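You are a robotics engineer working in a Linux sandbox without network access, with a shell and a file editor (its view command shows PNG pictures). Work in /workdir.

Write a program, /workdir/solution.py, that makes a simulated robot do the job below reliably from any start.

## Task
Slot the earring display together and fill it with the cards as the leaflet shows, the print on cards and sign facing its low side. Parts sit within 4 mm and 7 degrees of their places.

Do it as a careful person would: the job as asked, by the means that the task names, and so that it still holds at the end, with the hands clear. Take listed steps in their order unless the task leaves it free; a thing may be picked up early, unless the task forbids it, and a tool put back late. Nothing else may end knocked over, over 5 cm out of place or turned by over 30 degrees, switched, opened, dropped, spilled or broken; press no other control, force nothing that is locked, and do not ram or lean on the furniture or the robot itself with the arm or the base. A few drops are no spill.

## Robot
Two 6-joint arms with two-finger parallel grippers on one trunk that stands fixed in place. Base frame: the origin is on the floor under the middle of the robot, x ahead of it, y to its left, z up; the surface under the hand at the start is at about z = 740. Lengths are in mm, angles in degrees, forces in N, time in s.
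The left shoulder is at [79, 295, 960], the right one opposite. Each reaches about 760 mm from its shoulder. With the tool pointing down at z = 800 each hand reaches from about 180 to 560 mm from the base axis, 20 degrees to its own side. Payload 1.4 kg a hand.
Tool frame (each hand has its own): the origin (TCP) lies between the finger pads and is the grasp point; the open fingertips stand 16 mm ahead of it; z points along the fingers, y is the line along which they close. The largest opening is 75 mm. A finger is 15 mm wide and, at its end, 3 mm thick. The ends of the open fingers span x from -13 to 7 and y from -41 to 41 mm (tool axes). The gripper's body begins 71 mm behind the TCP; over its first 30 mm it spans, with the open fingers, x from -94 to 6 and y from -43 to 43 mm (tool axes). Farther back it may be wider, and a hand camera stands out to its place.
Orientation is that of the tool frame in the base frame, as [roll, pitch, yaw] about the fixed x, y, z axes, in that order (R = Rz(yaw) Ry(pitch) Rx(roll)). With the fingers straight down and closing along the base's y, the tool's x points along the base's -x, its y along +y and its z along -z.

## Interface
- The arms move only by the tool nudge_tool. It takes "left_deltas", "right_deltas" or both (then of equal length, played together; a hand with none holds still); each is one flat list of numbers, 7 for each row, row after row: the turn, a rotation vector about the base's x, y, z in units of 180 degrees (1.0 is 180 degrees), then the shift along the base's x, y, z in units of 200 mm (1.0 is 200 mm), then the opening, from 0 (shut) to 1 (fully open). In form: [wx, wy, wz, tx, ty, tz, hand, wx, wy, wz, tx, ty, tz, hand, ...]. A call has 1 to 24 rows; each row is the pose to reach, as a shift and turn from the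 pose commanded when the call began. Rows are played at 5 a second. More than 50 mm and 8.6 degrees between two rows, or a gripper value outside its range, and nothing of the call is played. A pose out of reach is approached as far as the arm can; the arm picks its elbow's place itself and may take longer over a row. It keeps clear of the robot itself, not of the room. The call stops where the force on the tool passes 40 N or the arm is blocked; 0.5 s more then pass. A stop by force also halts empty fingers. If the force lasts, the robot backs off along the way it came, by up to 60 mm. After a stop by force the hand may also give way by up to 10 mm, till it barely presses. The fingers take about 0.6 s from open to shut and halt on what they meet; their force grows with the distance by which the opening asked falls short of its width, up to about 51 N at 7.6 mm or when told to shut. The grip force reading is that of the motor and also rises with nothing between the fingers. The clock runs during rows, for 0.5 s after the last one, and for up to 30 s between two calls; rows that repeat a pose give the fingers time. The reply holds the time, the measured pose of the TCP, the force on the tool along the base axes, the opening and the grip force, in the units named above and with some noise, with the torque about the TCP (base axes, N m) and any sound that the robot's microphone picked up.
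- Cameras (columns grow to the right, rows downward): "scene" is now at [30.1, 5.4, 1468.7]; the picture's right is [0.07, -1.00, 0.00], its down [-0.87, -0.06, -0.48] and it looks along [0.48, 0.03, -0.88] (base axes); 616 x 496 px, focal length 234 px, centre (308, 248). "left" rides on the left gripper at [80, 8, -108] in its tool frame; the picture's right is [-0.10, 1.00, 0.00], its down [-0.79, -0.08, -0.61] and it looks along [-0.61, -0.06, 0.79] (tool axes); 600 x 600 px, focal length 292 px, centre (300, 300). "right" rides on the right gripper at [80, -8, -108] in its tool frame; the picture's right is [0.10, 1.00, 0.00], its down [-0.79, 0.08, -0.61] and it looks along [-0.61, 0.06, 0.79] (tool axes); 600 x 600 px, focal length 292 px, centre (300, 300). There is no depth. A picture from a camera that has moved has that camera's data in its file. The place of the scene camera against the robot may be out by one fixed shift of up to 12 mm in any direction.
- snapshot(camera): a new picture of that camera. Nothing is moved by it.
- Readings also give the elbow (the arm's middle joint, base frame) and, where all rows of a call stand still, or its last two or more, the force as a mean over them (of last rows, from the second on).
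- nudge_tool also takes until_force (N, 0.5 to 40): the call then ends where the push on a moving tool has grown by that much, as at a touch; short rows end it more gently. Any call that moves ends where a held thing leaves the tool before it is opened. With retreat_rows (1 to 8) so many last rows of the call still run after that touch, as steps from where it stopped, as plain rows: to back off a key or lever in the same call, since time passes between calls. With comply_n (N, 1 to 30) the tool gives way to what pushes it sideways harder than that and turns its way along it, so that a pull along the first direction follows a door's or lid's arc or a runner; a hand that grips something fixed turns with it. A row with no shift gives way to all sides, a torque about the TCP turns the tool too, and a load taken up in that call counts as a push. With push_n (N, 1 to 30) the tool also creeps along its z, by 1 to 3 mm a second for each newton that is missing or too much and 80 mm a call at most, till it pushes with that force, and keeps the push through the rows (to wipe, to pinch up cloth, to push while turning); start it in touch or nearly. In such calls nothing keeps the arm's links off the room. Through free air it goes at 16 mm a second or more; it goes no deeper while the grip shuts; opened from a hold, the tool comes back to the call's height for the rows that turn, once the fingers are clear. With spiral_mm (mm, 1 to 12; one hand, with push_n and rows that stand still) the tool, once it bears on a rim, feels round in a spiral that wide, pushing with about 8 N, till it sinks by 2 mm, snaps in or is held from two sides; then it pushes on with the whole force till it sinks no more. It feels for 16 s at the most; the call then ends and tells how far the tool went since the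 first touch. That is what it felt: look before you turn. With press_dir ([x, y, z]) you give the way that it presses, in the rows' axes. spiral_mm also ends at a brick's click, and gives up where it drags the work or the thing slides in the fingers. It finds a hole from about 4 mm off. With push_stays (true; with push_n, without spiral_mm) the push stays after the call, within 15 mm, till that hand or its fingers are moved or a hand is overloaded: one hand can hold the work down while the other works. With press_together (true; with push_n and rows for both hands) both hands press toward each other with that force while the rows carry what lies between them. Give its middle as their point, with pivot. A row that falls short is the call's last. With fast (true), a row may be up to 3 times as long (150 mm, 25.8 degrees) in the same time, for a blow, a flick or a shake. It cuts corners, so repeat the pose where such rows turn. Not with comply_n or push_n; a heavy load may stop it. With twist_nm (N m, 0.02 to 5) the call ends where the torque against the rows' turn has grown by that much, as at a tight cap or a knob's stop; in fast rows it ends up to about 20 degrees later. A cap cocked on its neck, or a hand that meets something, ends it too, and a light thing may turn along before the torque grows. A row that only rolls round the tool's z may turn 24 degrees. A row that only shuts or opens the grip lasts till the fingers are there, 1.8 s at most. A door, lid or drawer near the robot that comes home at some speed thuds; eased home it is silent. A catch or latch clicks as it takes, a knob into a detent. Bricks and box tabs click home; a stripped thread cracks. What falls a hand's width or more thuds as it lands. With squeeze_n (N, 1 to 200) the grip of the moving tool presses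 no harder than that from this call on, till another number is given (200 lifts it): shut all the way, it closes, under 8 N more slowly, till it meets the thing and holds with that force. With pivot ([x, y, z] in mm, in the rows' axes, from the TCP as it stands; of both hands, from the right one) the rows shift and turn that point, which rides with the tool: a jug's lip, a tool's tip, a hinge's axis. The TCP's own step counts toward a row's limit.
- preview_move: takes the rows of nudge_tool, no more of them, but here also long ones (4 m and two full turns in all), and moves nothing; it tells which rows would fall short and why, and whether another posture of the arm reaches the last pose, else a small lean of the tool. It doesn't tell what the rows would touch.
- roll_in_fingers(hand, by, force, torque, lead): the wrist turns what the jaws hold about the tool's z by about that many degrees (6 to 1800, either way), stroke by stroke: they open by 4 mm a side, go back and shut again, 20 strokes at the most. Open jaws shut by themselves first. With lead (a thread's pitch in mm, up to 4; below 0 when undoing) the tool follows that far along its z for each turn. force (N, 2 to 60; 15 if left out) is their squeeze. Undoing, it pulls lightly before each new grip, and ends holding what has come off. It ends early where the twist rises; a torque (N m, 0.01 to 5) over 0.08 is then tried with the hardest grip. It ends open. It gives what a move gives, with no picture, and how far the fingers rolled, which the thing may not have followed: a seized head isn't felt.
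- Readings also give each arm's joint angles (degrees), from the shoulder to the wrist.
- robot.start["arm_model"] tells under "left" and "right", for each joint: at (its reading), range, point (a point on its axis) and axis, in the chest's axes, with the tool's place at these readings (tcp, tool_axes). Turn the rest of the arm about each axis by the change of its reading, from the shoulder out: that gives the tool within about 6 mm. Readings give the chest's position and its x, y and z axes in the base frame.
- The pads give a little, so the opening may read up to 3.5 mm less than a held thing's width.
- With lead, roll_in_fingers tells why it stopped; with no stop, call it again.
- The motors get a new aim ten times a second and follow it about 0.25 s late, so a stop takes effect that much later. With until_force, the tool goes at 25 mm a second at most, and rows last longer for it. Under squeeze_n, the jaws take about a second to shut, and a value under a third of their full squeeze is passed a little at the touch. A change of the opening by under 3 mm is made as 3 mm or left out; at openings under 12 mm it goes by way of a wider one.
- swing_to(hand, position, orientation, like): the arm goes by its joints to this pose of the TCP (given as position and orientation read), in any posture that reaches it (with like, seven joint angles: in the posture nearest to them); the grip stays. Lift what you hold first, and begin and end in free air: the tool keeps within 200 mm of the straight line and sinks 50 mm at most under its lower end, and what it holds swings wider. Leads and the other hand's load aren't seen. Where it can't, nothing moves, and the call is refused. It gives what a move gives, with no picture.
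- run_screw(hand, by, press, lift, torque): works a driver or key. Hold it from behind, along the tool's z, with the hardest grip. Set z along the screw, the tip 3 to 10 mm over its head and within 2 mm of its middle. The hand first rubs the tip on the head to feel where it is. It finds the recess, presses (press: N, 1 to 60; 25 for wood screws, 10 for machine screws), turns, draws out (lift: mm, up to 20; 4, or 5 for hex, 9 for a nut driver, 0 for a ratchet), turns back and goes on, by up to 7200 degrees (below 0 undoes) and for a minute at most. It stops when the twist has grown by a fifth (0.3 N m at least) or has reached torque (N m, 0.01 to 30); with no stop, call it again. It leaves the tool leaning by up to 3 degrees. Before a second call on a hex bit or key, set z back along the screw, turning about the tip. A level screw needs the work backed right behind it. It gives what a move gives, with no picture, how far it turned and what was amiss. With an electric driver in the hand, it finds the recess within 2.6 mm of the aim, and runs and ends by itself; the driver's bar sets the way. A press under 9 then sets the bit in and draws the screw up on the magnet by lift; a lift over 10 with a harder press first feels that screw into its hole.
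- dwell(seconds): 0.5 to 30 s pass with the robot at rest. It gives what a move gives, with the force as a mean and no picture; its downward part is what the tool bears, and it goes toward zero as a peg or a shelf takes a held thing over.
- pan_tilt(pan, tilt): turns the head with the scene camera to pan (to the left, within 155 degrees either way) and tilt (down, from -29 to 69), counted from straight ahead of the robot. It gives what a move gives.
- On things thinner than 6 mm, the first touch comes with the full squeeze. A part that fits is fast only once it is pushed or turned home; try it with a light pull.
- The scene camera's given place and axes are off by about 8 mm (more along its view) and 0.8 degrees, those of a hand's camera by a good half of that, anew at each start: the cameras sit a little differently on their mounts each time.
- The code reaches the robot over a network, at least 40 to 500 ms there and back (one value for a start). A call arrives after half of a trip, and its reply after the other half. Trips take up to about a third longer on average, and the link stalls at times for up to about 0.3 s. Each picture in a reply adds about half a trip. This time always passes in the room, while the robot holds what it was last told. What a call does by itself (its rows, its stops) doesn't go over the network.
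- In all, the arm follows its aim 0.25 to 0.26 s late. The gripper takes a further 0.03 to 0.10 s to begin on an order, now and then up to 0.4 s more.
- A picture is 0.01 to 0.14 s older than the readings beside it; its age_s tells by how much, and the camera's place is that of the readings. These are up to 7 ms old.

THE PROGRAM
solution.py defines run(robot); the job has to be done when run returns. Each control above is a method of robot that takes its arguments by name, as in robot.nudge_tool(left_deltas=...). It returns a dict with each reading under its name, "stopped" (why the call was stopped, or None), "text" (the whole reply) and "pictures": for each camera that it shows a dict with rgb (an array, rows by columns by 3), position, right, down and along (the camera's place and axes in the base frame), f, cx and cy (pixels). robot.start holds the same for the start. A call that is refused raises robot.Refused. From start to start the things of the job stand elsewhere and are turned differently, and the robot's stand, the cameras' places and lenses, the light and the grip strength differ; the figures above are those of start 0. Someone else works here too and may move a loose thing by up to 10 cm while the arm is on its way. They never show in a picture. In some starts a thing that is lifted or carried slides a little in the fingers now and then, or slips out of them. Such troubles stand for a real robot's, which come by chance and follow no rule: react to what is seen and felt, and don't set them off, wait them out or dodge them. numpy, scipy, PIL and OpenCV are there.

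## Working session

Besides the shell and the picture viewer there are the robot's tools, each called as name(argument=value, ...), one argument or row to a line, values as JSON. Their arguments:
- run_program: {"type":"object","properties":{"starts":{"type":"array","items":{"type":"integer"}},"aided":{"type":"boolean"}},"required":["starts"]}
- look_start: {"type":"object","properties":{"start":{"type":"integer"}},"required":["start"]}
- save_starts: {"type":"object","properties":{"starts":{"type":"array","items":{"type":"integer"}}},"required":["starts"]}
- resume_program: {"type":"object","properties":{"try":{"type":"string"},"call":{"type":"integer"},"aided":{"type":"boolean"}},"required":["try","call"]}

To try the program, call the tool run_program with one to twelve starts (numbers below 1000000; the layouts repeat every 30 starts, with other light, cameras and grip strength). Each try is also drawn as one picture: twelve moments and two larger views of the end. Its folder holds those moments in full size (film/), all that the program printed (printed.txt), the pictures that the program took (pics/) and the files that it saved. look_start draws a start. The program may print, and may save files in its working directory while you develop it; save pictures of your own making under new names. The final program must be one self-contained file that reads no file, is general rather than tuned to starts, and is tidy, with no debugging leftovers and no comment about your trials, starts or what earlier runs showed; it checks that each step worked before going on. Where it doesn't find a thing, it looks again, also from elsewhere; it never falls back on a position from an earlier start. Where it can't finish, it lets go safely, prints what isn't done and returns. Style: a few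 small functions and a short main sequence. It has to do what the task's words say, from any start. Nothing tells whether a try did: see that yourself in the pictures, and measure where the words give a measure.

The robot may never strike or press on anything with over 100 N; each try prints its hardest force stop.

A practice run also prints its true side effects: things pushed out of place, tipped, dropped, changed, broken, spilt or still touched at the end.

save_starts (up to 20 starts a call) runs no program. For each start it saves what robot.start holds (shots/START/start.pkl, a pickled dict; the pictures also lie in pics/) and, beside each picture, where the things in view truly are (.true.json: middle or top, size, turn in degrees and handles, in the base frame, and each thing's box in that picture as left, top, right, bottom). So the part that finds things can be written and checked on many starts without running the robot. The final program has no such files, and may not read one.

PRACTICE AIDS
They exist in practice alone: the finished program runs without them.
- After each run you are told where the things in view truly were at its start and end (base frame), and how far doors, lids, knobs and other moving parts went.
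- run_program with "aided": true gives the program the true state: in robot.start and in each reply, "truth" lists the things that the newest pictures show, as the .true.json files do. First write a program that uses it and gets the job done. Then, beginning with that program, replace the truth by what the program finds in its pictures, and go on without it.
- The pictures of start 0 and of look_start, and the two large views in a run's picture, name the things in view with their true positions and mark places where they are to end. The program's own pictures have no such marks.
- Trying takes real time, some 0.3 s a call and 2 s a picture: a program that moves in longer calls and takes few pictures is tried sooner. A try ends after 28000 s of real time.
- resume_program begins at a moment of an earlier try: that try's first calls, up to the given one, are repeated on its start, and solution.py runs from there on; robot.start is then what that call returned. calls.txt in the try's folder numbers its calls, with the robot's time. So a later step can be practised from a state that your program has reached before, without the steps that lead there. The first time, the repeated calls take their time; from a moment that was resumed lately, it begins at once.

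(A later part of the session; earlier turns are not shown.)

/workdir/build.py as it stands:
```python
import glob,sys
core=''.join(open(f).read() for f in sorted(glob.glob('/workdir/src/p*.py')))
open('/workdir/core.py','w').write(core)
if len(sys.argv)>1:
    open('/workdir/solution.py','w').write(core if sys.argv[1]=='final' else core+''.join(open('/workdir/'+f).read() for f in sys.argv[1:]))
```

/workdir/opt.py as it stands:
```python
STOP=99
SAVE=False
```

```bash
cd /workdir && printf 'STOP=99\nSAVE=False\n' > opt.py; python3 build.py dev.py opt.py e9.py && tail -35 solution.py | head -8; grep -n "_bear\b" solution.py | head; df -h . | tail -1; cat src/p9*.py | sed -n 1,406p
```

```text
Display.check = lambda s: survey_leans(s)
Display.undone = lambda s: []
def leans(s):
    B = inv(s.base.pose)
    sd = [np.sqrt(s.belief.spread(s.base, x)[3, 3]) for x in s.sides]
    return f"leans{fmt([(B @ x.pose)[0, 2] / RAD for x in s.sides])} sd{fmt(sd)} sign{fmt((B @ s.sign.pose)[:3, 3] - PLACES[2][:3, 3])} slide{slid(s):.1f} railx{fmt([(B @ r.pose)[0, 3] for r in s.rails])} railh{fmt([s.seats[r].height(r) for r in s.rails])}"
def slid(s): return 100 - moved(inv(s.sides[1].pose), s.sign.pose[:3, 3])[1] + 0.0
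def shake(s):
2616:_bear = Handling.bear
2618:    who = sys._getframe(1).f_code.co_name; _bear(s, arm, part, pushes, **k); seat = s.seats[part] if who in ('square', 'tamp') else s.curseat
2743:            _bear(s, arm, s.sign, [(p, down * DOWN), (p, lat * s.base.pose[:3, 0])])
/dev/vda        252G  2.5G   79G   4% /


# ---------------------------------------------------------------- the display

SIDE_Z = 7.5
NOTCHES = ((36, 85), (-8, 55), (-52, 25))
CARD_Z = 8.0
POST_NOTCH = (62, 162)
HARD = 4.0
# on the base: the two sides, the sign, and the cards in the corners
PLACES = ([pose(x, 0, SIDE_Z, rz=90) for x in (-100, 100)] + [pose(0, POST_NOTCH[0], SIDE_Z + POST_NOTCH[1])]
          + [pose(x, y, SIDE_Z + z + CARD_Z) for x in (-62, 62) for y, z in NOTCHES[::2]])
# shut fingers laid over the far top edge of a rail, leaning along its y, the way that they draw it
HOOKS = grips([(x, 16 - over, abs(x) / 15 + 12 / over) for x in (0, -25, 25) for over in (14, 9, 4)], (0, -20, 20),
              [pose(0, -9, 18, rx=-lean) @ pose(y=-4) for lean in (20, 33, 46, 55)])


def footprint(place, shape, border):
    """Points all over the ground that a thing covers, with a border."""
    x, y = shape.size[:2] / 2 + border
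    return moved(place, np.mgrid[-x:x:21j, -y:y:9j, :1].reshape(3, -1).T)


def slide(stops):
    """Close poses on the table through these poses."""
    path = []
    for a, b in zip(stops, stops[1:]):
        shift, turn = (b - a)[:3, 3], heading(inv(a) @ b)
        count = int((norm(shift) + 2 * abs(turn)) / 12) + 1
        path += [pose(*shift * k / count) @ a @ pose(rz=turn * k / count) for k in range(1, count + 1)]
    return path


class Display(Rescue):
    """The steps of the leaflet."""

    def __init__(self, robot):
        super().__init__(robot)
        self.drawn, self.site = np.zeros(2), None

    def holder_shift(self, site, obstacles):
        """The shift of the card holder, if any, after which all cards are easy to bring to a site."""
        def worst(shift):
            return min(max((reach(arm, shift @ level(card.pose) @ grip) - 3 * cost for arm, cost, grip in holds), default=0) for card in cards)
        cards = [card for card in self.cards if card.parent is self.holder]
        holds = [(arm, cost, grip) for arm in self.arms for cost, grip in HANDLES[CARD].grips
                 if min(max(reach(arm, site @ place @ grip) for place in row) for row in (PLACES[3::2], PLACES[4::2])) > 3]
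        shifts = [pose(far * np.cos(turn * RAD), far * np.sin(turn * RAD)) for far in (22, 33, 55, 75) for turn in range(90, 241, 15)]
        shifts = [shift for shift in shifts if gap(moved(shift, self.holder.solids), obstacles) > 8
                  and self.free[cell_of(footprint(shift @ self.holder.pose, CARD_HOLDER, 15))].all()]
        return max([np.eye(4)] + shifts, key=lambda s: min(worst(s), 7) - np.sqrt(norm(s[:3, 3])) / 2 + s[1, 3] / 50)

    def sites(self):
        """Places for the base on the free table, each with how well the hardest part can be set in there."""
        shift = self.holder_shift(pose(350, -20, TABLE_Z, rz=-90), self.stand.solids)
        holders = np.concatenate([self.stand.solids, self.holder.solids, moved(shift, self.holder.solids)])
        frame, hand = np.concatenate([moved(place, SIDE.solids) for place in PLACES[:2]]), np.concatenate([jaws(14), PALM])
        takings = [self.takings(part) for part in self.sides + [self.sign]]
        arm = min(self.arms, key=lambda a: norm((a.shoulder - self.holder.pose)[:2, 3]))
        plans = [plan for plan in self.takings(self.cards[4], shift) if plan.arm is arm]
        takings += [[plan for plan in plans if gap(moved(place @ plan.grip, hand), frame) > 5] for place in PLACES[3:]]

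        def handiness(site):
            merits = []
            for place, plans in zip(PLACES, takings):
                merits.append(-99)
                for plan in plans:
                    if plan.spare / 2 - plan.cost > merits[-1]:
                        merits[-1] = max(merits[-1], aimed(plan, site @ place).merit)
            post = min(norm(moved(site, np.array([-100, 62, 0])) - (shift @ card.pose)[:3, 3]) for card in self.cards)
            return 1.2 * min(merits[:5] + [(post - 85) / 8]) + np.clip(min(merits[5:]), 0, 3)
        sites, tried = [], self.random.uniform((260, -170, -120), (460, 90, -60), (4000, 3))
        for count in (200, 320):
            for x, y, yaw in tried:
                site = pose(x, y, self.table.pose[2, 3], rz=yaw)
                if len(sites) < count and self.free[cell_of(footprint(site, BASE, 2))].all():
                    room = gap(moved(site, BASE.solids), holders)
                    if room > 10:
                        sites.append((handiness(site) + room / 30, site))
            sites.sort(key=lambda s: -s[0])
            tried = [unpose(site)[[0, 1, 5]] + self.random.normal(0, (8, 8, 3)) for _, site in sites[:10] * 40]
        return sites

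    def path_to(self, site):
        """A way for the base to slide to a site past the holders, or None."""
        here, holders = level(self.base.pose), np.concatenate([self.stand.solids, self.holder.solids])
        need = min(13, gap(self.base.solids, holders), gap(moved(site, BASE.solids), holders)) - 1
        for size in np.linspace(0, 1, 60):
            end = site if abs(heading(inv(here) @ site)) < 90 + 20 * size * self.random.normal() else site @ pose(rz=180)
            direct = slide([here, end])
            middle = pose(*self.random.normal(0, 70 * size, 2)) @ direct[len(direct) // 2] @ pose(rz=self.random.normal(0, 40 * size))
            path = slide([here, middle, end])
            if all(gap(moved(place, BASE.solids), holders) > need and self.free[cell_of(footprint(place, BASE, -5))].all() for place in path):
                return path
        return None

    def in_the_way(self, path):
        swept = np.concatenate([moved(place, BASE.solids) for place in path])
        return [rail for rail in self.rails if gap(rail.solids, swept) < min(18, gap(rail.solids, self.base.solids) - 1)], swept

    def choose_path(self):
        """The way of the base to a site where the hands reach all seats."""
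        best = -50, None
        for merit, site in self.sites()[::3]:
            for part, place in zip(self.sides + [self.sign], PLACES):
                plan = self.plan(part, [site @ place]) if merit > best[0] else None
                merit = min(merit, plan.merit - 6) if plan else -99
            path = self.path_to(site) if merit > best[0] else None
            if path:
                best = max(best, (merit - len(path) / 30 - 0.2 * len(self.in_the_way(path)[0]), path), key=lambda b: b[0])
        if best[1] is None:
            raise Trouble("there is no place within reach to build the display")
        return best[1]

    def ease(self, rail, place):
        """How easy a rail would be to take from a place."""
        best = -9
        for plan in sorted(self.takings(rail, place @ inv(level(rail.pose))), key=lambda plan: plan.cost - plan.spare / 2):
            merit = plan.spare / 2 - plan.cost
            if merit + 8 > best and (room := self.bare_way(plan.arm, rail, place, place @ plan.grip)[1]) > 0:
                best = max(best, merit + min(room, 8))
        return best

    def raking(self, rail):
        """The best way of drawing a rail over the table to where it is easier to take, or None."""
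        others, now, options = self.solids(rail), self.ease(rail, level(rail.pose)), []
        for here in (level(rail.pose), level(rail.pose) @ pose(rz=180)) if now < 7 else ():
            path = list(itertools.takewhile(lambda place: gap(moved(place @ pose(y=12), RAIL.solids), others) > 6, slide([here, here @ pose(y=100)])))
            gains = [self.ease(rail, place) - now - k / 4 for k, place in enumerate(path)]
            for arm in (arm for arm in self.arms if not arm.held and max(gains, default=0) > 3):
                clear = self.clearance(arm, [rail], alone=True)
                for cost, hook in HOOKS:
                    spare = reach(arm, here @ hook)
                    steps = list(itertools.takewhile(lambda place: min(spare, reach(arm, place @ hook)) > 1
                                                     and clear(arm.joints(place @ hook), jaws(0)) > 2, path))
                    if max(gains[:len(steps)], default=0) > 3:
                        last = np.argmax(gains[:len(steps)])
                        options.append(Plan(arm, hook, cost, spare, [here] + path[:last + 1], gains[last] + spare / 4 - cost))
        for plan in sorted(options, key=lambda plan: -plan.merit):
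            if all(self.hook_way(plan.arm, rail, place @ plan.grip)[1] > 2 for place in (plan.goal[0], plan.goal[-1])):
                return plan
        return None

    def hook_way(self, arm, rail, tool):
        return self.way_out(arm, self.clearance(arm, [rail], alone=True), tool, jaws(0), 6)

    def rake(self, rail, plan):
        arm, before = plan.arm, level(rail.pose)
        way = self.hook_way(arm, rail, plan.goal[0] @ plan.grip)[0]
        arm.grip(0)
        self.travel(arm, way[-1], way)
        if self.confirm(arm, rail):
            path = [level(rail.pose) @ inv(before) @ place for place in plan.goal]
            way = self.hook_way(arm, rail, path[0] @ plan.grip)[0] or way
            arm.follow(way[::-1], pace=12)
            arm.follow([arm.joints(raised(place, -2) @ plan.grip) for place in path], pace=7)
            rail.put(self.table, self.lying(path[-1]), ROUGH)
            arm.follow(self.hook_way(arm, rail, path[-1] @ plan.grip)[0] or [arm.joints(raised(arm.pose, 30))], pace=16)
            self.confirm(arm, rail)

    def bring_near(self, rail):
        """Rake a rail nearer to the hands if it is awkward to take where it lies."""
        for _ in range(3):
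            if rail.parent is not self.table or not (plan := self.raking(rail)):
                return
            self.rake(rail, plan)

    def lay_bys(self, rail, swept):
        """Places where a rail is easy to take and out of the way of the base, the best first."""
        others, places = self.solids(rail), []
        tried = self.random.uniform((230, -560, -180), (600, 560, 180), (8000, 3))
        for _ in range(2):
            for x, y, yaw in tried:
                place = pose(x, y, self.table.pose[2, 3], rz=yaw)
                solids = moved(place, RAIL.solids)
                if self.free[cell_of(footprint(place, RAIL, 13))].all() and (room := min(gap(solids, others, 36) + 9, gap(solids, swept, 45))) > 0:
                    spare = max(reach(arm, place @ grip) for arm in self.arms for _, grip in HANDLES[RAIL].grips[:2])
                    places.append((room / 10 + min(room - 35, 0) / 2 + spare - norm((place - rail.pose)[:3, 3]) / 150, room, place))
            places.sort(key=lambda p: -p[0])
            tried = [unpose(place)[[0, 1, 5]] + self.random.normal(0, (10, 10, 4)) for _, _, place in places[:60] * 30]
        return [place for _, room, place in places if room > 22]

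    def put_aside(self, rail, swept):
        """Lay a rail out of the way of the base; one that is in a hand already may at worst go to any free place."""
        self.bring_near(rail)
        places = self.lay_bys(rail, swept) + (self.lay_bys(rail, NOTHING) if rail.parent in self.arms else [])
        for first in range(0, len(places), 4):
            if self.plan(rail, places[first:first + 4]):
                arm, goal = self.take(rail, lambda: places[first:first + 4])
                way = self.carry(arm, rail, goal)
                self.look(self.view(arm))
                arm.follow(way, pace=16)
                arm.hover(raised(goal, 5), inv(rail.seat), (4, 4, 2.5, 1.5, 0.8, 3))
                arm.pull(raised(arm.pose, goal[2, 3] - rail.pose[2, 3] - 2))
                self.release(arm, rail, self.table)
                return self.confirm(arm, rail)
        self.site = None
        raise Trouble("there is no room to put a rail aside")

    def hauling(self, path):
        """The hold on an end wall of the base that takes it farthest along a path."""
        best = -99, None
        for plan in self.takings(self.base):
            arm, clear, steps = plan.arm, self.clearance(plan.arm, [self.base], alone=True), 0
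            for place in path:
                q = arm.joints(place @ plan.grip)
                if arm.leeway(q) < 4 or clear(q, jaws(22)) < 7:
                    break
                steps += 1
            merit = steps + plan.spare / 4 - plan.cost
            if steps and merit > best[0] and self.bare_way(arm, self.base, None, self.base.pose @ plan.grip)[1] > 2:
                best = merit, plan._replace(goal=path[:steps])
        if best[1] is None:
            raise Trouble("the base is out of reach")
        return best[1]

    def haul(self, plan):
        """Slide the base by an end wall."""
        base, arm = self.base, plan.arm
        self.travel(arm, arm.true_q, [arm.joints(place @ plan.grip) for place in plan.goal])
        if not self.close_on(base, plan):
            return False
        for place in plan.goal + plan.goal[-1:] * 4:
            if place is not plan.goal[-1] or norm(unpose(inv(place) @ base.pose)[[0, 1, 5]]) > 3:
                arm.pull(place @ inv(base.seat))
        self.release(arm, base, self.table)
        return self.confirm(arm, base)

    def set_base(self):
        """Slide the base to where both hands can work on it, its front towards the robot."""
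        self.chart()
        path = self.site is not None and self.path_to(self.site)
        for rail in (arm.held for arm in self.arms if arm.held):
            self.put_aside(rail, self.in_the_way(path)[1] if path else NOTHING)
        for rail in self.rails:
            self.bring_near(rail)
        path = path or self.choose_path()
        for _ in range(10):
            self.site = path[-1]
            off = unpose(inv(path[-1]) @ self.base.pose)
            if norm(off[:2]) < 10 and abs(off[5]) < 3:
                if self.base.pose[0, 1] < 0:
                    self.base.turn(pose(rz=180))
                return
            rails, swept = self.in_the_way(path)
            if rails:
                self.put_aside(rails[0], swept)
            else:
                self.haul(self.hauling(path))
                path = self.path_to(path[-1]) or self.choose_path()
        raise Trouble("the base does not slide to its place")

    def set_sides(self):
        self.mend()
        for side, place in zip(self.sides, PLACES):
            if side not in self.seats:
                self.fit_in(side, Seat(SIDE, [self.base], place))

    def set_rails(self):
        """The top rail comes first, as it holds the sides at the right distance for the others."""
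        self.mend()
        for number, (y, z) in enumerate(NOTCHES):
            if self.rails[number] not in self.seats:
                seat = Seat(RAIL, self.sides, pose(y, 0, z))
                self.rails[number:] = sorted(self.rails[number:], key=lambda rail: (rail.parent not in self.arms, -self.merit(rail, seat)))
                rail = self.rails[number]
                self.bring_near(rail)
                if rail.parent is self.table and self.merit(rail, seat) == -99:
                    self.put_aside(rail, NOTHING)
                self.fit_in(rail, seat)
        for _ in range(3):
            if abs(self.lean()) > 0.9 and len(self.group(self.holder)) > len(self.cards):
                self.reseat(self.rails[0])
                self.mend()

    def waiting(self, colour):
        """The cards of a colour that are still to be set in."""
        return [card for card in self.cards if card.colour == colour and card not in self.seats and card not in self.lost]

    def slots(self, colour):
        """The free seats for cards of a colour."""
        seats = [Seat(CARD, [self.rails[CARD_COLOURS.index(colour)]], pose(x, 0, CARD_Z)) for x in (-62, 0, 62)]
        return [seat for seat in seats if all(norm(seat.offset(part)[:3]) > 15 for part in self.seats if part.shape is CARD)]

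    def draw_holder(self, shift):
        """Slide the card holder by one of its cards."""
        holder, before = self.holder, self.holder.pose
        cards = sorted(self.group(holder)[1:], key=lambda card: norm(card.local[:2, 3] - (0, -20)))
        card, plan = next(((c, plan) for c in cards if (plan := self.plan(c, [shift @ level(c.pose)]))), (None, None))
        if plan is None or not self.close_on(card, plan):
            raise Trouble("the card holder could not be taken hold of")
        slot, place = pose(*(inv(before) @ card.pose)[:2, 3], 6), shift @ holder.pose
        try:
            for step in slide([holder.pose, place]) + [place] * 3:
                if step is not place or norm((card.pose - place @ slot)[:2, 3]) > 4:
                    plan.arm.pull(step @ slot @ inv(card.seat))
        finally:
            holder.put(self.table, self.lying(card.pose @ inv(slot)), ROUGH)
            self.drawn += (holder.pose - before)[:2, 3]
            self.release(plan.arm, card, holder)
            card.put(holder, slot, SLOTTED[CARD])
        self.confirm(plan.arm, holder)

    def next_card(self, colour):
        """Share out the free slots among the cards, and give the farthest card with its slot.

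        Where a card cannot be brought to a free slot, one that is in already moves on to make room for it.
        """
        seats = self.slots(colour)
        cards = [card for card in self.waiting(colour) if card.parent in self.arms] or self.waiting(colour)
        merits = np.array([[self.merit(card, seat) for seat in seats] for card in cards])
        pairs = sorted(zip(*linear_sum_assignment(np.exp(-merits / 4))), key=lambda pair: merits[pair])
        card, seat, worst = cards[pairs[0][0]], seats[pairs[0][1]], merits[pairs[0]]
        for other in self.seats:
            if (worst < HARD and other.colour == colour and card.parent not in self.arms and self.merit(other, seat) > HARD
                    and any(aimed(plan, other.pose).merit + 5 > max(worst, 0) for plan in self.takings(card))):
                return other, seat
        k, j = max(np.argwhere(merits > HARD) if worst < HARD < merits.max() else pairs,
                   key=lambda pair: cards[pair[0]].local[1, 3] + merits[tuple(pair)] / 10)
        return cards[k], seats[j]

    def set_cards(self, colour):
        """Draw the holder near if need be, and slide it back before its last card is taken."""
        self.mend()
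        while self.waiting(colour):
            left = len(self.group(self.holder)) - 1
            if left > 1 and not any(arm.held for arm in self.arms):
                shift = self.holder_shift(self.base.pose, self.solids(*self.group(self.holder)))
                if shift[:2, 3].any():
                    self.draw_holder(shift)
            elif left == 1 and norm(self.drawn) > 38 and not any(arm.held for arm in self.arms):
                self.draw_holder(pose(*unit(self.drawn) * 22 - self.drawn))
            self.fit_in(*self.next_card(colour))

    def set_sign(self):
        self.mend()
        if self.sign not in self.seats:
            self.fit_in(self.sign, Seat(SIGN, self.sides, pose(POST_NOTCH[0], 0, POST_NOTCH[1])))

    def check(self):
        """Look the display over from both hands till every part has been seen in its place, and take them away."""
        self.unseen = list(self.seats)
        for arm in self.arms:
            for rail in self.rails[::2]:
                self.behold(arm, rail, self.seats[rail], elsewhere=True)
            for part in self.unseen if arm is self.right else ():
                self.behold(arm, part, self.seats[part], elsewhere=True)
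            self.mend()
            self.park()

    def build(self):
        """The steps after the base, in their order; each does what is left of it."""
        self.set_sides()
        self.set_rails()
        for colour in CARD_COLOURS:
            self.set_cards(colour)
        if self.lost:
            self.lost = []
            raise Trouble("a card is missing")
        self.set_sign()
        self.check()

    def persist(self, step):
        """Do a step; after a mishap, put things in order and go on with it.

        A fallen card that cannot be got at is left till the holder is empty, when there is more room.
        """
        mishaps, progress = 0, len(self.seats)
        while True:
            try:
                if mishaps:
                    self.recover()
                return step()
            except Trouble:
                mishaps, progress = 1 if len(self.seats) > progress else mishaps + 1, max(progress, len(self.seats))
                cards = [part for part in self.astray() if part.shape is CARD and part.parent is self.floor]
                if mishaps > 6 and cards and len(self.group(self.holder)) > 1:
                    self.lost, mishaps = self.lost + cards, 1
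                if mishaps > 11:
                    raise

    def give_up(self):
        """Lay down what the hands hold, and take them away."""
        for arm in self.arms:
            with contextlib.suppress(Trouble, self.robot.Refused):
                self.get_clear(arm)
                if arm.held:
                    self.lay_down(arm)
            with contextlib.suppress(Trouble, self.robot.Refused):
                self.travel(arm, arm.rest)

    def undone(self):
        parts = self.sides + self.rails + self.cards + [self.sign]
        return [part.name for part in parts if part not in self.seats or not self.seats[part].holds(part)]


def run(robot):
    display = Display(robot)
    try:
        for step in (display.survey, display.set_base, display.build):
            display.persist(step)
    except (Trouble, robot.Refused) as trouble:
        print(f"Stopped, as {trouble}.")
        display.give_up()
    if display.undone():
        print("Not in place:", ", ".join(display.undone()))
```

run_program(
  starts=[150,151,152,153,154,155,156,157,158,159,160,161],
)

```text
start 150: the program ran to its end; ended at 1149 s after 653 calls; force stops 0; side effects: none; picture: runs/050_start150/film.png
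truly, at the start (base frame, mm): display base middle [545.0, -68.0, 751.0], turned 180.0 degrees; stepped side middle [492.0, -315.0, 834.0], turned -119.0 degrees; stepped side middle [467.0, -361.0, 834.0], turned -119.0 degrees; slotted rail middle [368.0, 364.0, 749.0], turned 31.0 degrees; slotted rail middle [291.0, -85.0, 749.0], turned -82.0 degrees; slotted rail middle [366.0, -6.0, 749.0], turned -96.0 degrees; green earring card middle [510.0, 166.0, 775.0], turned -104.0 degrees; green earring card middle [471.0, 244.0, 775.0], turned -104.0 degrees; green earring card middle [550.0, 87.0, 775.0], turned -104.0 degrees; yellow earring card middle [438.0, 116.0, 775.0], turned -104.0 degrees; yellow earring card middle [583.0, 215.0, 775.0], turned -104.0 degrees; yellow earring card middle [527.0, 230.0, 775.0], turned -104.0 degrees; red earring card middle [567.0, 151.0, 775.0], turned -104.0 degrees; red earring card middle [494.0, 102.0, 775.0], turned -104.0 degrees; red earring card middle [454.0, 180.0, 775.0], turned -104.0 degrees; blue sign middle [517.0, -270.0, 768.0], turned 151.0 degrees
truly, at the end (base frame, mm): display base middle [372.0, -82.0, 751.0], turned -119.0 degrees; stepped side middle [420.0, 6.0, 836.0], turned -119.0 degrees; stepped side middle [325.0, -168.0, 836.0], turned -119.0 degrees; slotted rail middle [326.0, -57.0, 782.0], turned -119.0 degrees; slotted rail middle [404.0, -98.0, 842.0], turned -119.0 degrees; slotted rail middle [365.0, -77.0, 811.0], turned 61.0 degrees; green earring card middle [510.0, 166.0, 775.0], turned -104.0 degrees; green earring card middle [471.0, 244.0, 775.0], turned -104.0 degrees; green earring card middle [550.0, 87.0, 775.0], turned -104.0 degrees; yellow earring card middle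 [438.0, 116.0, 775.0], turned -104.0 degrees; yellow earring card middle [583.0, 215.0, 775.0], turned -104.0 degrees; yellow earring card middle [527.0, 230.0, 775.0], turned -104.0 degrees; red earring card middle [567.0, 151.0, 775.0], turned -104.0 degrees; red earring card middle [494.0, 102.0, 775.0], turned -104.0 degrees; red earring card middle [454.0, 180.0, 775.0], turned -104.0 degrees; blue sign middle [426.0, -111.0, 932.0], turned -119.0 degrees
done t 1148 real 1413 []

start 151: the program ran to its end; ended at 964 s after 567 calls; force stops 0; side effects: none; picture: runs/050_start151/film.png
truly, at the start (base frame, mm): display base middle [543.0, -88.0, 751.0], turned -94.0 degrees; stepped side middle [436.0, -307.0, 834.0], turned -88.0 degrees; stepped side middle [438.0, -359.0, 834.0], turned -88.0 degrees; slotted rail middle [316.0, 239.0, 749.0], turned -105.0 degrees; slotted rail middle [282.0, -67.0, 749.0], turned -100.0 degrees; slotted rail middle [380.0, -58.0, 749.0], turned 112.0 degrees; green earring card middle [469.0, 202.0, 775.0], turned -92.0 degrees; green earring card middle [413.0, 269.0, 775.0], turned -92.0 degrees; green earring card middle [525.0, 134.0, 775.0], turned -92.0 degrees; yellow earring card middle [409.0, 138.0, 775.0], turned -92.0 degrees; yellow earring card middle [529.0, 266.0, 775.0], turned -92.0 degrees; yellow earring card middle [471.0, 268.0, 775.0], turned -92.0 degrees; red earring card middle [527.0, 200.0, 775.0], turned -92.0 degrees; red earring card middle [467.0, 136.0, 775.0], turned -92.0 degrees; red earring card middle [411.0, 204.0, 775.0], turned -92.0 degrees; blue sign middle [434.0, -256.0, 768.0], turned -178.0 degrees
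truly, at the end (base frame, mm): display base middle [384.0, -65.0, 751.0], turned -94.0 degrees; stepped side middle [391.0, 34.0, 836.0], turned -94.0 degrees; stepped side middle [378.0, -165.0, 836.0], turned -94.0 degrees; slotted rail middle [377.0, -65.0, 811.0], turned 86.0 degrees; slotted rail middle [333.0, -62.0, 781.0], turned -94.0 degrees; slotted rail middle [421.0, -68.0, 841.0], turned 86.0 degrees; green earring card middle [469.0, 202.0, 775.0], turned -92.0 degrees; green earring card middle [413.0, 269.0, 775.0], turned -92.0 degrees; green earring card middle [525.0, 134.0, 775.0], turned -92.0 degrees; yellow earring card middle [409.0, 138.0, 775.0], turned -92.0 degrees; yellow earring card middle [529.0, 266.0, 775.0], turned -92.0 degrees; yellow earring card middle [471.0, 268.0, 775.0], turned -92.0 degrees; red earring card middle [527.0, 200.0, 775.0], turned -92.0 degrees; red earring card middle [467.0, 136.0, 775.0], turned -92.0 degrees; red earring card middle [411.0, 204.0, 775.0], turned -92.0 degrees; blue sign middle [446.0, -70.0, 932.0], turned -94.0 degrees
done t 964 real 1161 []

start 152: the program ran to its end; ended at 1809 s after 1183 calls; force stops 0; side effects: none; picture: runs/050_start152/film.png
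truly, at the start (base frame, mm): display base middle [553.0, 49.0, 751.0], turned -107.0 degrees; stepped side middle [584.0, -238.0, 834.0], turned -93.0 degrees; stepped side middle [581.0, -290.0, 834.0], turned -93.0 degrees; slotted rail middle [620.0, 407.0, 749.0], turned 82.0 degrees; slotted rail middle [352.0, 3.0, 749.0], turned -88.0 degrees; slotted rail middle [398.0, 160.0, 749.0], turned -90.0 degrees; green earring card middle [497.0, 326.0, 775.0], turned -90.0 degrees; green earring card middle [439.0, 391.0, 775.0], turned -90.0 degrees; green earring card middle [556.0, 260.0, 775.0], turned -90.0 degrees; yellow earring card middle [440.0, 259.0, 775.0], turned -90.0 degrees; yellow earring card middle [555.0, 392.0, 775.0], turned -90.0 degrees; yellow earring card middle [497.0, 392.0, 775.0], turned -90.0 degrees; red earring card middle [555.0, 326.0, 775.0], turned -90.0 degrees; red earring card middle [498.0, 260.0, 775.0], turned -90.0 degrees; red earring card middle [439.0, 325.0, 775.0], turned -90.0 degrees; blue sign middle [586.0, -186.0, 768.0], turned 177.0 degrees
truly, at the end (base frame, mm): display base middle [405.0, -12.0, 751.0], turned -98.0 degrees; stepped side middle [420.0, 89.0, 836.0], turned -98.0 degrees; stepped side middle [391.0, -110.0, 836.0], turned -98.0 degrees; slotted rail middle [354.0, -4.0, 781.0], turned 81.0 degrees; slotted rail middle [441.0, -17.0, 841.0], turned -98.0 degrees; slotted rail middle [397.0, -10.0, 811.0], turned -98.0 degrees; green earring card middle [497.0, 326.0, 775.0], turned -90.0 degrees; green earring card middle [439.0, 391.0, 775.0], turned -90.0 degrees; green earring card middle [556.0, 260.0, 775.0], turned -90.0 degrees; yellow earring card middle [440.0, 259.0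, 775.0], turned -90.0 degrees; yellow earring card middle [555.0, 392.0, 775.0], turned -90.0 degrees; yellow earring card middle [497.0, 392.0, 775.0], turned -90.0 degrees; red earring card middle [555.0, 326.0, 775.0], turned -90.0 degrees; red earring card middle [498.0, 260.0, 775.0], turned -90.0 degrees; red earring card middle [439.0, 325.0, 775.0], turned -90.0 degrees; blue sign middle [467.0, -22.0, 932.0], turned -99.0 degrees
done t 1808 real 2307 []

start 153: the program ran to its end; ended at 1286 s after 766 calls; force stops 0; side effects: none; picture: runs/050_start153/film.png
truly, at the start (base frame, mm): display base middle [488.0, 23.0, 751.0], turned 149.0 degrees; stepped side middle [354.0, -226.0, 834.0], turned -99.0 degrees; stepped side middle [346.0, -277.0, 834.0], turned -99.0 degrees; slotted rail middle [249.0, 292.0, 749.0], turned -84.0 degrees; slotted rail middle [250.0, 38.0, 749.0], turned -79.0 degrees; slotted rail middle [317.0, 236.0, 749.0], turned -89.0 degrees; green earring card middle [444.0, 298.0, 775.0], turned -78.0 degrees; green earring card middle [374.0, 351.0, 775.0], turned -78.0 degrees; green earring card middle [515.0, 246.0, 775.0], turned -78.0 degrees; yellow earring card middle [401.0, 222.0, 775.0], turned -78.0 degrees; yellow earring card middle [488.0, 375.0, 775.0], turned -78.0 degrees; yellow earring card middle [431.0, 363.0, 775.0], turned -78.0 degrees; red earring card middle [501.0, 310.0, 775.0], turned -78.0 degrees; red earring card middle [458.0, 234.0, 775.0], turned -78.0 degrees; red earring card middle [388.0, 287.0, 775.0], turned -78.0 degrees; blue sign middle [362.0, -175.0, 768.0], turned 171.0 degrees
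truly, at the end (base frame, mm): display base middle [398.0, -21.0, 751.0], turned 82.0 degrees; stepped side middle [411.0, 77.0, 836.0], turned -97.0 degrees; stepped side middle [385.0, -119.0, 836.0], turned -98.0 degrees; slotted rail middle [347.0, -14.0, 781.0], turned -98.0 degrees; slotted rail middle [434.0, -26.0, 841.0], turned -98.0 degrees; slotted rail middle [390.0, -20.0, 811.0], turned 82.0 degrees; green earring card middle [444.0, 298.0, 775.0], turned -78.0 degrees; green earring card middle [374.0, 351.0, 775.0], turned -78.0 degrees; green earring card middle [515.0, 246.0, 775.0], turned -78.0 degrees; yellow earring card middle [401.0, 222.0, 775.0], turned -78.0 degrees; yellow earring card middle [488.0, 375.0, 775.0], turned -78.0 degrees; yellow earring card middle [431.0, 363.0, 775.0], turned -78.0 degrees; red earring card middle [501.0, 310.0, 775.0], turned -78.0 degrees; red earring card middle [458.0, 234.0, 775.0], turned -78.0 degrees; red earring card middle [388.0, 287.0, 775.0], turned -78.0 degrees; blue sign middle [460.0, -29.0, 932.0], turned -98.0 degrees
done t 1285 real 1444 []

start 154: the program ran to its end; ended at 1137 s after 594 calls; force stops 0; side effects: none; picture: runs/050_start154/film.png
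truly, at the start (base frame, mm): display base middle [462.0, -201.0, 751.0], turned 2.0 degrees; stepped side middle [451.0, -406.0, 834.0], turned -104.0 degrees; stepped side middle [439.0, -456.0, 834.0], turned -104.0 degrees; slotted rail middle [218.0, 110.0, 749.0], turned -87.0 degrees; slotted rail middle [244.0, -239.0, 749.0], turned 97.0 degrees; slotted rail middle [341.0, 43.0, 749.0], turned -95.0 degrees; green earring card middle [506.0, 114.0, 775.0], turned -117.0 degrees; green earring card middle [485.0, 199.0, 775.0], turned -117.0 degrees; green earring card middle [528.0, 29.0, 775.0], turned -117.0 degrees; yellow earring card middle [425.0, 82.0, 775.0], turned -117.0 degrees; yellow earring card middle [588.0, 146.0, 775.0], turned -117.0 degrees; yellow earring card middle [537.0, 173.0, 775.0], turned -117.0 degrees; red earring card middle [558.0, 87.0, 775.0], turned -117.0 degrees; red earring card middle [476.0, 55.0, 775.0], turned -117.0 degrees; red earring card middle [455.0, 141.0, 775.0], turned -117.0 degrees; blue sign middle [464.0, -355.0, 768.0], turned 166.0 degrees
truly, at the end (base frame, mm): display base middle [380.0, -139.0, 751.0], turned -86.0 degrees; stepped side middle [372.0, -41.0, 836.0], turned -86.0 degrees; stepped side middle [387.0, -239.0, 836.0], turned -86.0 degrees; slotted rail middle [328.0, -143.0, 782.0], turned -86.0 degrees; slotted rail middle [372.0, -140.0, 811.0], turned 94.0 degrees; slotted rail middle [416.0, -137.0, 841.0], turned 94.0 degrees; green earring card middle [506.0, 114.0, 775.0], turned -117.0 degrees; green earring card middle [485.0, 199.0, 775.0], turned -117.0 degrees; green earring card middle [528.0, 29.0, 775.0], turned -117.0 degrees; yellow earring card middle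 [425.0, 82.0, 775.0], turned -117.0 degrees; yellow earring card middle [588.0, 146.0, 775.0], turned -117.0 degrees; yellow earring card middle [537.0, 173.0, 775.0], turned -117.0 degrees; red earring card middle [558.0, 87.0, 775.0], turned -117.0 degrees; red earring card middle [476.0, 55.0, 775.0], turned -117.0 degrees; red earring card middle [455.0, 141.0, 775.0], turned -117.0 degrees; blue sign middle [441.0, -134.0, 932.0], turned -86.0 degrees
done t 1136 real 1305 []

start 155: the program ran to its end; ended at 1760 s after 946 calls; force stops 0; side effects: none; picture: runs/050_start155/film.png
truly, at the start (base frame, mm): display base middle [461.0, -118.0, 751.0], turned 100.0 degrees; stepped side middle [390.0, -341.0, 834.0], turned -90.0 degrees; stepped side middle [390.0, -393.0, 834.0], turned -90.0 degrees; slotted rail middle [241.0, 178.0, 749.0], turned 86.0 degrees; slotted rail middle [301.0, -109.0, 749.0], turned -88.0 degrees; slotted rail middle [295.0, 272.0, 749.0], turned 94.0 degrees; green earring card middle [441.0, 136.0, 775.0], turned -88.0 degrees; green earring card middle [381.0, 200.0, 775.0], turned -88.0 degrees; green earring card middle [501.0, 72.0, 775.0], turned -88.0 degrees; yellow earring card middle [385.0, 68.0, 775.0], turned -88.0 degrees; yellow earring card middle [496.0, 204.0, 775.0], turned -88.0 degrees; yellow earring card middle [438.0, 202.0, 775.0], turned -88.0 degrees; red earring card middle [499.0, 138.0, 775.0], turned -88.0 degrees; red earring card middle [443.0, 70.0, 775.0], turned -88.0 degrees; red earring card middle [383.0, 134.0, 775.0], turned -88.0 degrees; blue sign middle [391.0, -289.0, 768.0], turned 180.0 degrees
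truly, at the end (base frame, mm): display base middle [359.0, -127.0, 751.0], turned 76.0 degrees; stepped side middle [384.0, -29.0, 836.0], turned -104.0 degrees; stepped side middle [334.0, -224.0, 836.0], turned -104.0 degrees; slotted rail middle [394.0, -135.0, 843.0], turned 76.0 degrees; slotted rail middle [351.0, -124.0, 811.0], turned -105.0 degrees; slotted rail middle [308.0, -114.0, 781.0], turned 75.0 degrees; green earring card middle [441.0, 136.0, 775.0], turned -88.0 degrees; green earring card middle [381.0, 200.0, 775.0], turned -88.0 degrees; green earring card middle [501.0, 72.0, 775.0], turned -88.0 degrees; yellow earring card middle [385.0, 68.0, 775.0], turned -88.0 degrees; yellow earring card middle [496.0, 204.0, 775.0], turned -88.0 degrees; yellow earring card middle [438.0, 202.0, 775.0], turned -88.0 degrees; red earring card middle [499.0, 138.0, 775.0], turned -88.0 degrees; red earring card middle [443.0, 70.0, 775.0], turned -88.0 degrees; red earring card middle [383.0, 134.0, 775.0], turned -88.0 degrees; blue sign middle [419.0, -141.0, 932.0], turned -105.0 degrees
done t 1759 real 1882 []

start 156: the program ran to its end; ended at 1358 s after 764 calls; force stops 0; side effects: none; picture: runs/050_start156/film.png
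truly, at the start (base frame, mm): display base middle [565.0, -168.0, 751.0], turned -115.0 degrees; stepped side middle [477.0, -440.0, 834.0], turned -83.0 degrees; stepped side middle [484.0, -491.0, 834.0], turned -83.0 degrees; slotted rail middle [333.0, 77.0, 749.0], turned 91.0 degrees; slotted rail middle [338.0, -200.0, 749.0], turned -84.0 degrees; slotted rail middle [393.0, -21.0, 749.0], turned -89.0 degrees; green earring card middle [528.0, 145.0, 775.0], turned -101.0 degrees; green earring card middle [484.0, 221.0, 775.0], turned -101.0 degrees; green earring card middle [571.0, 69.0, 775.0], turned -101.0 degrees; yellow earring card middle [458.0, 92.0, 775.0], turned -101.0 degrees; yellow earring card middle [598.0, 198.0, 775.0], turned -101.0 degrees; yellow earring card middle [541.0, 210.0, 775.0], turned -101.0 degrees; red earring card middle [584.0, 133.0, 775.0], turned -101.0 degrees; red earring card middle [515.0, 80.0, 775.0], turned -101.0 degrees; red earring card middle [471.0, 156.0, 775.0], turned -101.0 degrees; blue sign middle [471.0, -388.0, 768.0], turned -173.0 degrees
truly, at the end (base frame, mm): display base middle [421.0, -146.0, 751.0], turned -92.0 degrees; stepped side middle [425.0, -49.0, 836.0], turned -92.0 degrees; stepped side middle [417.0, -247.0, 836.0], turned -92.0 degrees; slotted rail middle [457.0, -150.0, 841.0], turned -92.0 degrees; slotted rail middle [369.0, -145.0, 784.0], turned 88.0 degrees; slotted rail middle [413.0, -147.0, 811.0], turned -92.0 degrees; green earring card middle [528.0, 145.0, 775.0], turned -101.0 degrees; green earring card middle [484.0, 221.0, 775.0], turned -101.0 degrees; green earring card middle [571.0, 69.0, 775.0], turned -101.0 degrees; yellow earring card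 middle [458.0, 92.0, 775.0], turned -101.0 degrees; yellow earring card middle [598.0, 198.0, 775.0], turned -101.0 degrees; yellow earring card middle [541.0, 210.0, 775.0], turned -101.0 degrees; red earring card middle [584.0, 133.0, 775.0], turned -101.0 degrees; red earring card middle [515.0, 80.0, 775.0], turned -101.0 degrees; red earring card middle [471.0, 156.0, 775.0], turned -101.0 degrees; blue sign middle [483.0, -150.0, 932.0], turned -93.0 degrees
done t 1358 real 1491 []

start 157: the program ran to its end; ended at 1107 s after 632 calls; force stops 1, the hardest at 40 N; side effects: none; picture: runs/050_start157/film.png
truly, at the start (base frame, mm): display base middle [465.0, -55.0, 751.0], turned -67.0 degrees; stepped side middle [391.0, -315.0, 834.0], turned -85.0 degrees; stepped side middle [395.0, -367.0, 834.0], turned -85.0 degrees; slotted rail middle [348.0, 231.0, 749.0], turned 91.0 degrees; slotted rail middle [301.0, -72.0, 749.0], turned -80.0 degrees; slotted rail middle [690.0, 229.0, 749.0], turned 72.0 degrees; green earring card middle [501.0, 237.0, 775.0], turned -92.0 degrees; green earring card middle [446.0, 305.0, 775.0], turned -92.0 degrees; green earring card middle [557.0, 169.0, 775.0], turned -92.0 degrees; yellow earring card middle [441.0, 173.0, 775.0], turned -92.0 degrees; yellow earring card middle [562.0, 301.0, 775.0], turned -92.0 degrees; yellow earring card middle [504.0, 303.0, 775.0], turned -92.0 degrees; red earring card middle [559.0, 235.0, 775.0], turned -92.0 degrees; red earring card middle [499.0, 171.0, 775.0], turned -92.0 degrees; red earring card middle [443.0, 239.0, 775.0], turned -92.0 degrees; blue sign middle [386.0, -263.0, 768.0], turned -175.0 degrees
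truly, at the end (base frame, mm): display base middle [434.0, -100.0, 751.0], turned -91.0 degrees; stepped side middle [436.0, -3.0, 836.0], turned -91.0 degrees; stepped side middle [433.0, -201.0, 836.0], turned -91.0 degrees; slotted rail middle [426.0, -101.0, 811.0], turned 89.0 degrees; slotted rail middle [471.0, -102.0, 842.0], turned -91.0 degrees; slotted rail middle [382.0, -99.0, 782.0], turned -91.0 degrees; green earring card middle [501.0, 237.0, 775.0], turned -92.0 degrees; green earring card middle [446.0, 305.0, 775.0], turned -92.0 degrees; green earring card middle [557.0, 169.0, 775.0], turned -92.0 degrees; yellow earring card middle [441.0, 173.0, 775.0], turned -92.0 degrees; yellow earring card middle [562.0, 301.0, 775.0], turned -92.0 degrees; yellow earring card middle [504.0, 303.0, 775.0], turned -92.0 degrees; red earring card middle [559.0, 235.0, 775.0], turned -92.0 degrees; red earring card middle [499.0, 171.0, 775.0], turned -92.0 degrees; red earring card middle [443.0, 239.0, 775.0], turned -92.0 degrees; blue sign middle [496.0, -102.0, 932.0], turned -91.0 degrees
done t 1107 real 1250 []

start 158: the program ran to its end; ended at 1462 s after 928 calls; force stops 0; side effects: none; picture: runs/050_start158/film.png
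truly, at the start (base frame, mm): display base middle [504.0, -42.0, 751.0], turned 95.0 degrees; stepped side middle [480.0, -314.0, 834.0], turned -89.0 degrees; stepped side middle [481.0, -366.0, 834.0], turned -89.0 degrees; slotted rail middle [243.0, 145.0, 749.0], turned -104.0 degrees; slotted rail middle [223.0, -166.0, 749.0], turned -92.0 degrees; slotted rail middle [325.0, -112.0, 749.0], turned -70.0 degrees; green earring card middle [411.0, 213.0, 775.0], turned -104.0 degrees; green earring card middle [370.0, 291.0, 775.0], turned -104.0 degrees; green earring card middle [451.0, 135.0, 775.0], turned -104.0 degrees; yellow earring card middle [339.0, 163.0, 775.0], turned -104.0 degrees; yellow earring card middle [483.0, 263.0, 775.0], turned -104.0 degrees; yellow earring card middle [427.0, 277.0, 775.0], turned -104.0 degrees; red earring card middle [467.0, 199.0, 775.0], turned -104.0 degrees; red earring card middle [395.0, 149.0, 775.0], turned -104.0 degrees; red earring card middle [354.0, 227.0, 775.0], turned -104.0 degrees; blue sign middle [479.0, -262.0, 768.0], turned -179.0 degrees
truly, at the end (base frame, mm): display base middle [395.0, -98.0, 751.0], turned 95.0 degrees; stepped side middle [385.0, 0.0, 836.0], turned -85.0 degrees; stepped side middle [404.0, -197.0, 836.0], turned -85.0 degrees; slotted rail middle [387.0, -99.0, 813.0], turned -85.0 degrees; slotted rail middle [343.0, -103.0, 783.0], turned -85.0 degrees; slotted rail middle [430.0, -95.0, 841.0], turned 95.0 degrees; green earring card middle [411.0, 213.0, 775.0], turned -104.0 degrees; green earring card middle [370.0, 291.0, 775.0], turned -104.0 degrees; green earring card middle [451.0, 135.0, 775.0], turned -104.0 degrees; yellow earring card middle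 [339.0, 163.0, 775.0], turned -104.0 degrees; yellow earring card middle [483.0, 263.0, 775.0], turned -104.0 degrees; yellow earring card middle [427.0, 277.0, 775.0], turned -104.0 degrees; red earring card middle [467.0, 199.0, 775.0], turned -104.0 degrees; red earring card middle [395.0, 149.0, 775.0], turned -104.0 degrees; red earring card middle [354.0, 227.0, 775.0], turned -104.0 degrees; blue sign middle [456.0, -92.0, 932.0], turned -85.0 degrees
done t 1461 real 1669 []

start 159: the program ran to its end; ended at 1288 s after 698 calls; force stops 0; side effects: none; picture: runs/050_start159/film.png
truly, at the start (base frame, mm): display base middle [484.0, -21.0, 751.0], turned 9.0 degrees; stepped side middle [447.0, -218.0, 834.0], turned -94.0 degrees; stepped side middle [443.0, -269.0, 834.0], turned -94.0 degrees; slotted rail middle [244.0, 274.0, 749.0], turned -96.0 degrees; slotted rail middle [282.0, -131.0, 749.0], turned 99.0 degrees; slotted rail middle [323.0, 190.0, 749.0], turned -91.0 degrees; green earring card middle [431.0, 267.0, 775.0], turned -86.0 degrees; green earring card middle [369.0, 328.0, 775.0], turned -86.0 degrees; green earring card middle [494.0, 205.0, 775.0], turned -86.0 degrees; yellow earring card middle [378.0, 197.0, 775.0], turned -86.0 degrees; yellow earring card middle [484.0, 337.0, 775.0], turned -86.0 degrees; yellow earring card middle [426.0, 332.0, 775.0], turned -86.0 degrees; red earring card middle [489.0, 271.0, 775.0], turned -86.0 degrees; red earring card middle [436.0, 201.0, 775.0], turned -86.0 degrees; red earring card middle [373.0, 262.0, 775.0], turned -86.0 degrees; blue sign middle [451.0, -166.0, 768.0], turned 176.0 degrees
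truly, at the end (base frame, mm): display base middle [390.0, -3.0, 751.0], turned 83.0 degrees; stepped side middle [402.0, 95.0, 836.0], turned -97.0 degrees; stepped side middle [379.0, -101.0, 836.0], turned -97.0 degrees; slotted rail middle [382.0, -2.0, 812.0], turned -97.0 degrees; slotted rail middle [426.0, -7.0, 841.0], turned 83.0 degrees; slotted rail middle [339.0, 3.0, 781.0], turned 83.0 degrees; green earring card middle [431.0, 267.0, 775.0], turned -86.0 degrees; green earring card middle [369.0, 328.0, 775.0], turned -86.0 degrees; green earring card middle [494.0, 205.0, 775.0], turned -86.0 degrees; yellow earring card middle [378.0, 197.0, 775.0], turned -86.0 degrees; yellow earring card middle [484.0, 337.0, 775.0], turned -86.0 degrees; yellow earring card middle [426.0, 332.0, 775.0], turned -86.0 degrees; red earring card middle [489.0, 271.0, 775.0], turned -86.0 degrees; red earring card middle [436.0, 201.0, 775.0], turned -86.0 degrees; red earring card middle [373.0, 262.0, 775.0], turned -86.0 degrees; blue sign middle [452.0, -11.0, 932.0], turned -97.0 degrees
done t 1288 real 1407 []

start 160: the program ran to its end; ended at 1211 s after 645 calls; force stops 0; side effects: none; picture: runs/050_start160/film.png
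truly, at the start (base frame, mm): display base middle [473.0, -74.0, 751.0], turned 163.0 degrees; stepped side middle [409.0, -331.0, 834.0], turned -95.0 degrees; stepped side middle [404.0, -383.0, 834.0], turned -95.0 degrees; slotted rail middle [246.0, 110.0, 749.0], turned -97.0 degrees; slotted rail middle [237.0, -177.0, 749.0], turned -94.0 degrees; slotted rail middle [302.0, 99.0, 749.0], turned -94.0 degrees; green earring card middle [452.0, 186.0, 775.0], turned -99.0 degrees; green earring card middle [405.0, 260.0, 775.0], turned -99.0 degrees; green earring card middle [499.0, 112.0, 775.0], turned -99.0 degrees; yellow earring card middle [384.0, 130.0, 775.0], turned -99.0 degrees; yellow earring card middle [520.0, 242.0, 775.0], turned -99.0 degrees; yellow earring card middle [462.0, 251.0, 775.0], turned -99.0 degrees; red earring card middle [509.0, 177.0, 775.0], turned -99.0 degrees; red earring card middle [442.0, 121.0, 775.0], turned -99.0 degrees; red earring card middle [395.0, 195.0, 775.0], turned -99.0 degrees; blue sign middle [413.0, -279.0, 768.0], turned 175.0 degrees
truly, at the end (base frame, mm): display base middle [420.0, -98.0, 751.0], turned 85.0 degrees; stepped side middle [429.0, 2.0, 836.0], turned -95.0 degrees; stepped side middle [411.0, -197.0, 836.0], turned -95.0 degrees; slotted rail middle [456.0, -102.0, 841.0], turned -95.0 degrees; slotted rail middle [412.0, -97.0, 811.0], turned -96.0 degrees; slotted rail middle [368.0, -93.0, 781.0], turned 84.0 degrees; green earring card middle [452.0, 186.0, 775.0], turned -99.0 degrees; green earring card middle [405.0, 260.0, 775.0], turned -99.0 degrees; green earring card middle [499.0, 112.0, 775.0], turned -99.0 degrees; yellow earring card middle [384.0, 130.0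, 775.0], turned -99.0 degrees; yellow earring card middle [520.0, 242.0, 775.0], turned -99.0 degrees; yellow earring card middle [462.0, 251.0, 775.0], turned -99.0 degrees; red earring card middle [509.0, 177.0, 775.0], turned -99.0 degrees; red earring card middle [442.0, 121.0, 775.0], turned -99.0 degrees; red earring card middle [395.0, 195.0, 775.0], turned -99.0 degrees; blue sign middle [482.0, -104.0, 932.0], turned -95.0 degrees
done t 1210 real 1409 []

start 161: the program ran to its end; ended at 1170 s after 626 calls; force stops 0; side effects: none; picture: runs/050_start161/film.png
truly, at the start (base frame, mm): display base middle [470.0, -16.0, 751.0], turned 7.0 degrees; stepped side middle [411.0, -255.0, 834.0], turned -107.0 degrees; stepped side middle [395.0, -305.0, 834.0], turned -107.0 degrees; slotted rail middle [223.0, 224.0, 749.0], turned -94.0 degrees; slotted rail middle [220.0, -34.0, 749.0], turned -94.0 degrees; slotted rail middle [275.0, 132.0, 749.0], turned 94.0 degrees; green earring card middle [474.0, 217.0, 775.0], turned -107.0 degrees; green earring card middle [438.0, 298.0, 775.0], turned -107.0 degrees; green earring card middle [510.0, 137.0, 775.0], turned -107.0 degrees; yellow earring card middle [399.0, 171.0, 775.0], turned -107.0 degrees; yellow earring card middle [548.0, 264.0, 775.0], turned -107.0 degrees; yellow earring card middle [493.0, 281.0, 775.0], turned -107.0 degrees; red earring card middle [529.0, 200.0, 775.0], turned -107.0 degrees; red earring card middle [454.0, 154.0, 775.0], turned -107.0 degrees; red earring card middle [418.0, 234.0, 775.0], turned -107.0 degrees; blue sign middle [426.0, -205.0, 768.0], turned 163.0 degrees
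truly, at the end (base frame, mm): display base middle [311.0, -16.0, 751.0], turned -87.0 degrees; stepped side middle [306.0, 86.0, 836.0], turned -87.0 degrees; stepped side middle [315.0, -116.0, 836.0], turned -87.0 degrees; slotted rail middle [259.0, -18.0, 781.0], turned -87.0 degrees; slotted rail middle [303.0, -16.0, 811.0], turned 93.0 degrees; slotted rail middle [347.0, -13.0, 842.0], turned 93.0 degrees; green earring card middle [474.0, 217.0, 775.0], turned -107.0 degrees; green earring card middle [438.0, 298.0, 775.0], turned -107.0 degrees; green earring card middle [510.0, 137.0, 775.0], turned -107.0 degrees; yellow earring card middle [399.0, 171.0, 775.0], turned -107.0 degrees; yellow earring card middle [548.0, 264.0, 775.0], turned -107.0 degrees; yellow earring card middle [493.0, 281.0, 775.0], turned -107.0 degrees; red earring card middle [529.0, 200.0, 775.0], turned -107.0 degrees; red earring card middle [454.0, 154.0, 775.0], turned -107.0 degrees; red earring card middle [418.0, 234.0, 775.0], turned -107.0 degrees; blue sign middle [372.0, -13.0, 932.0], turned -87.0 degrees
done t 1169 real 1298 []
```

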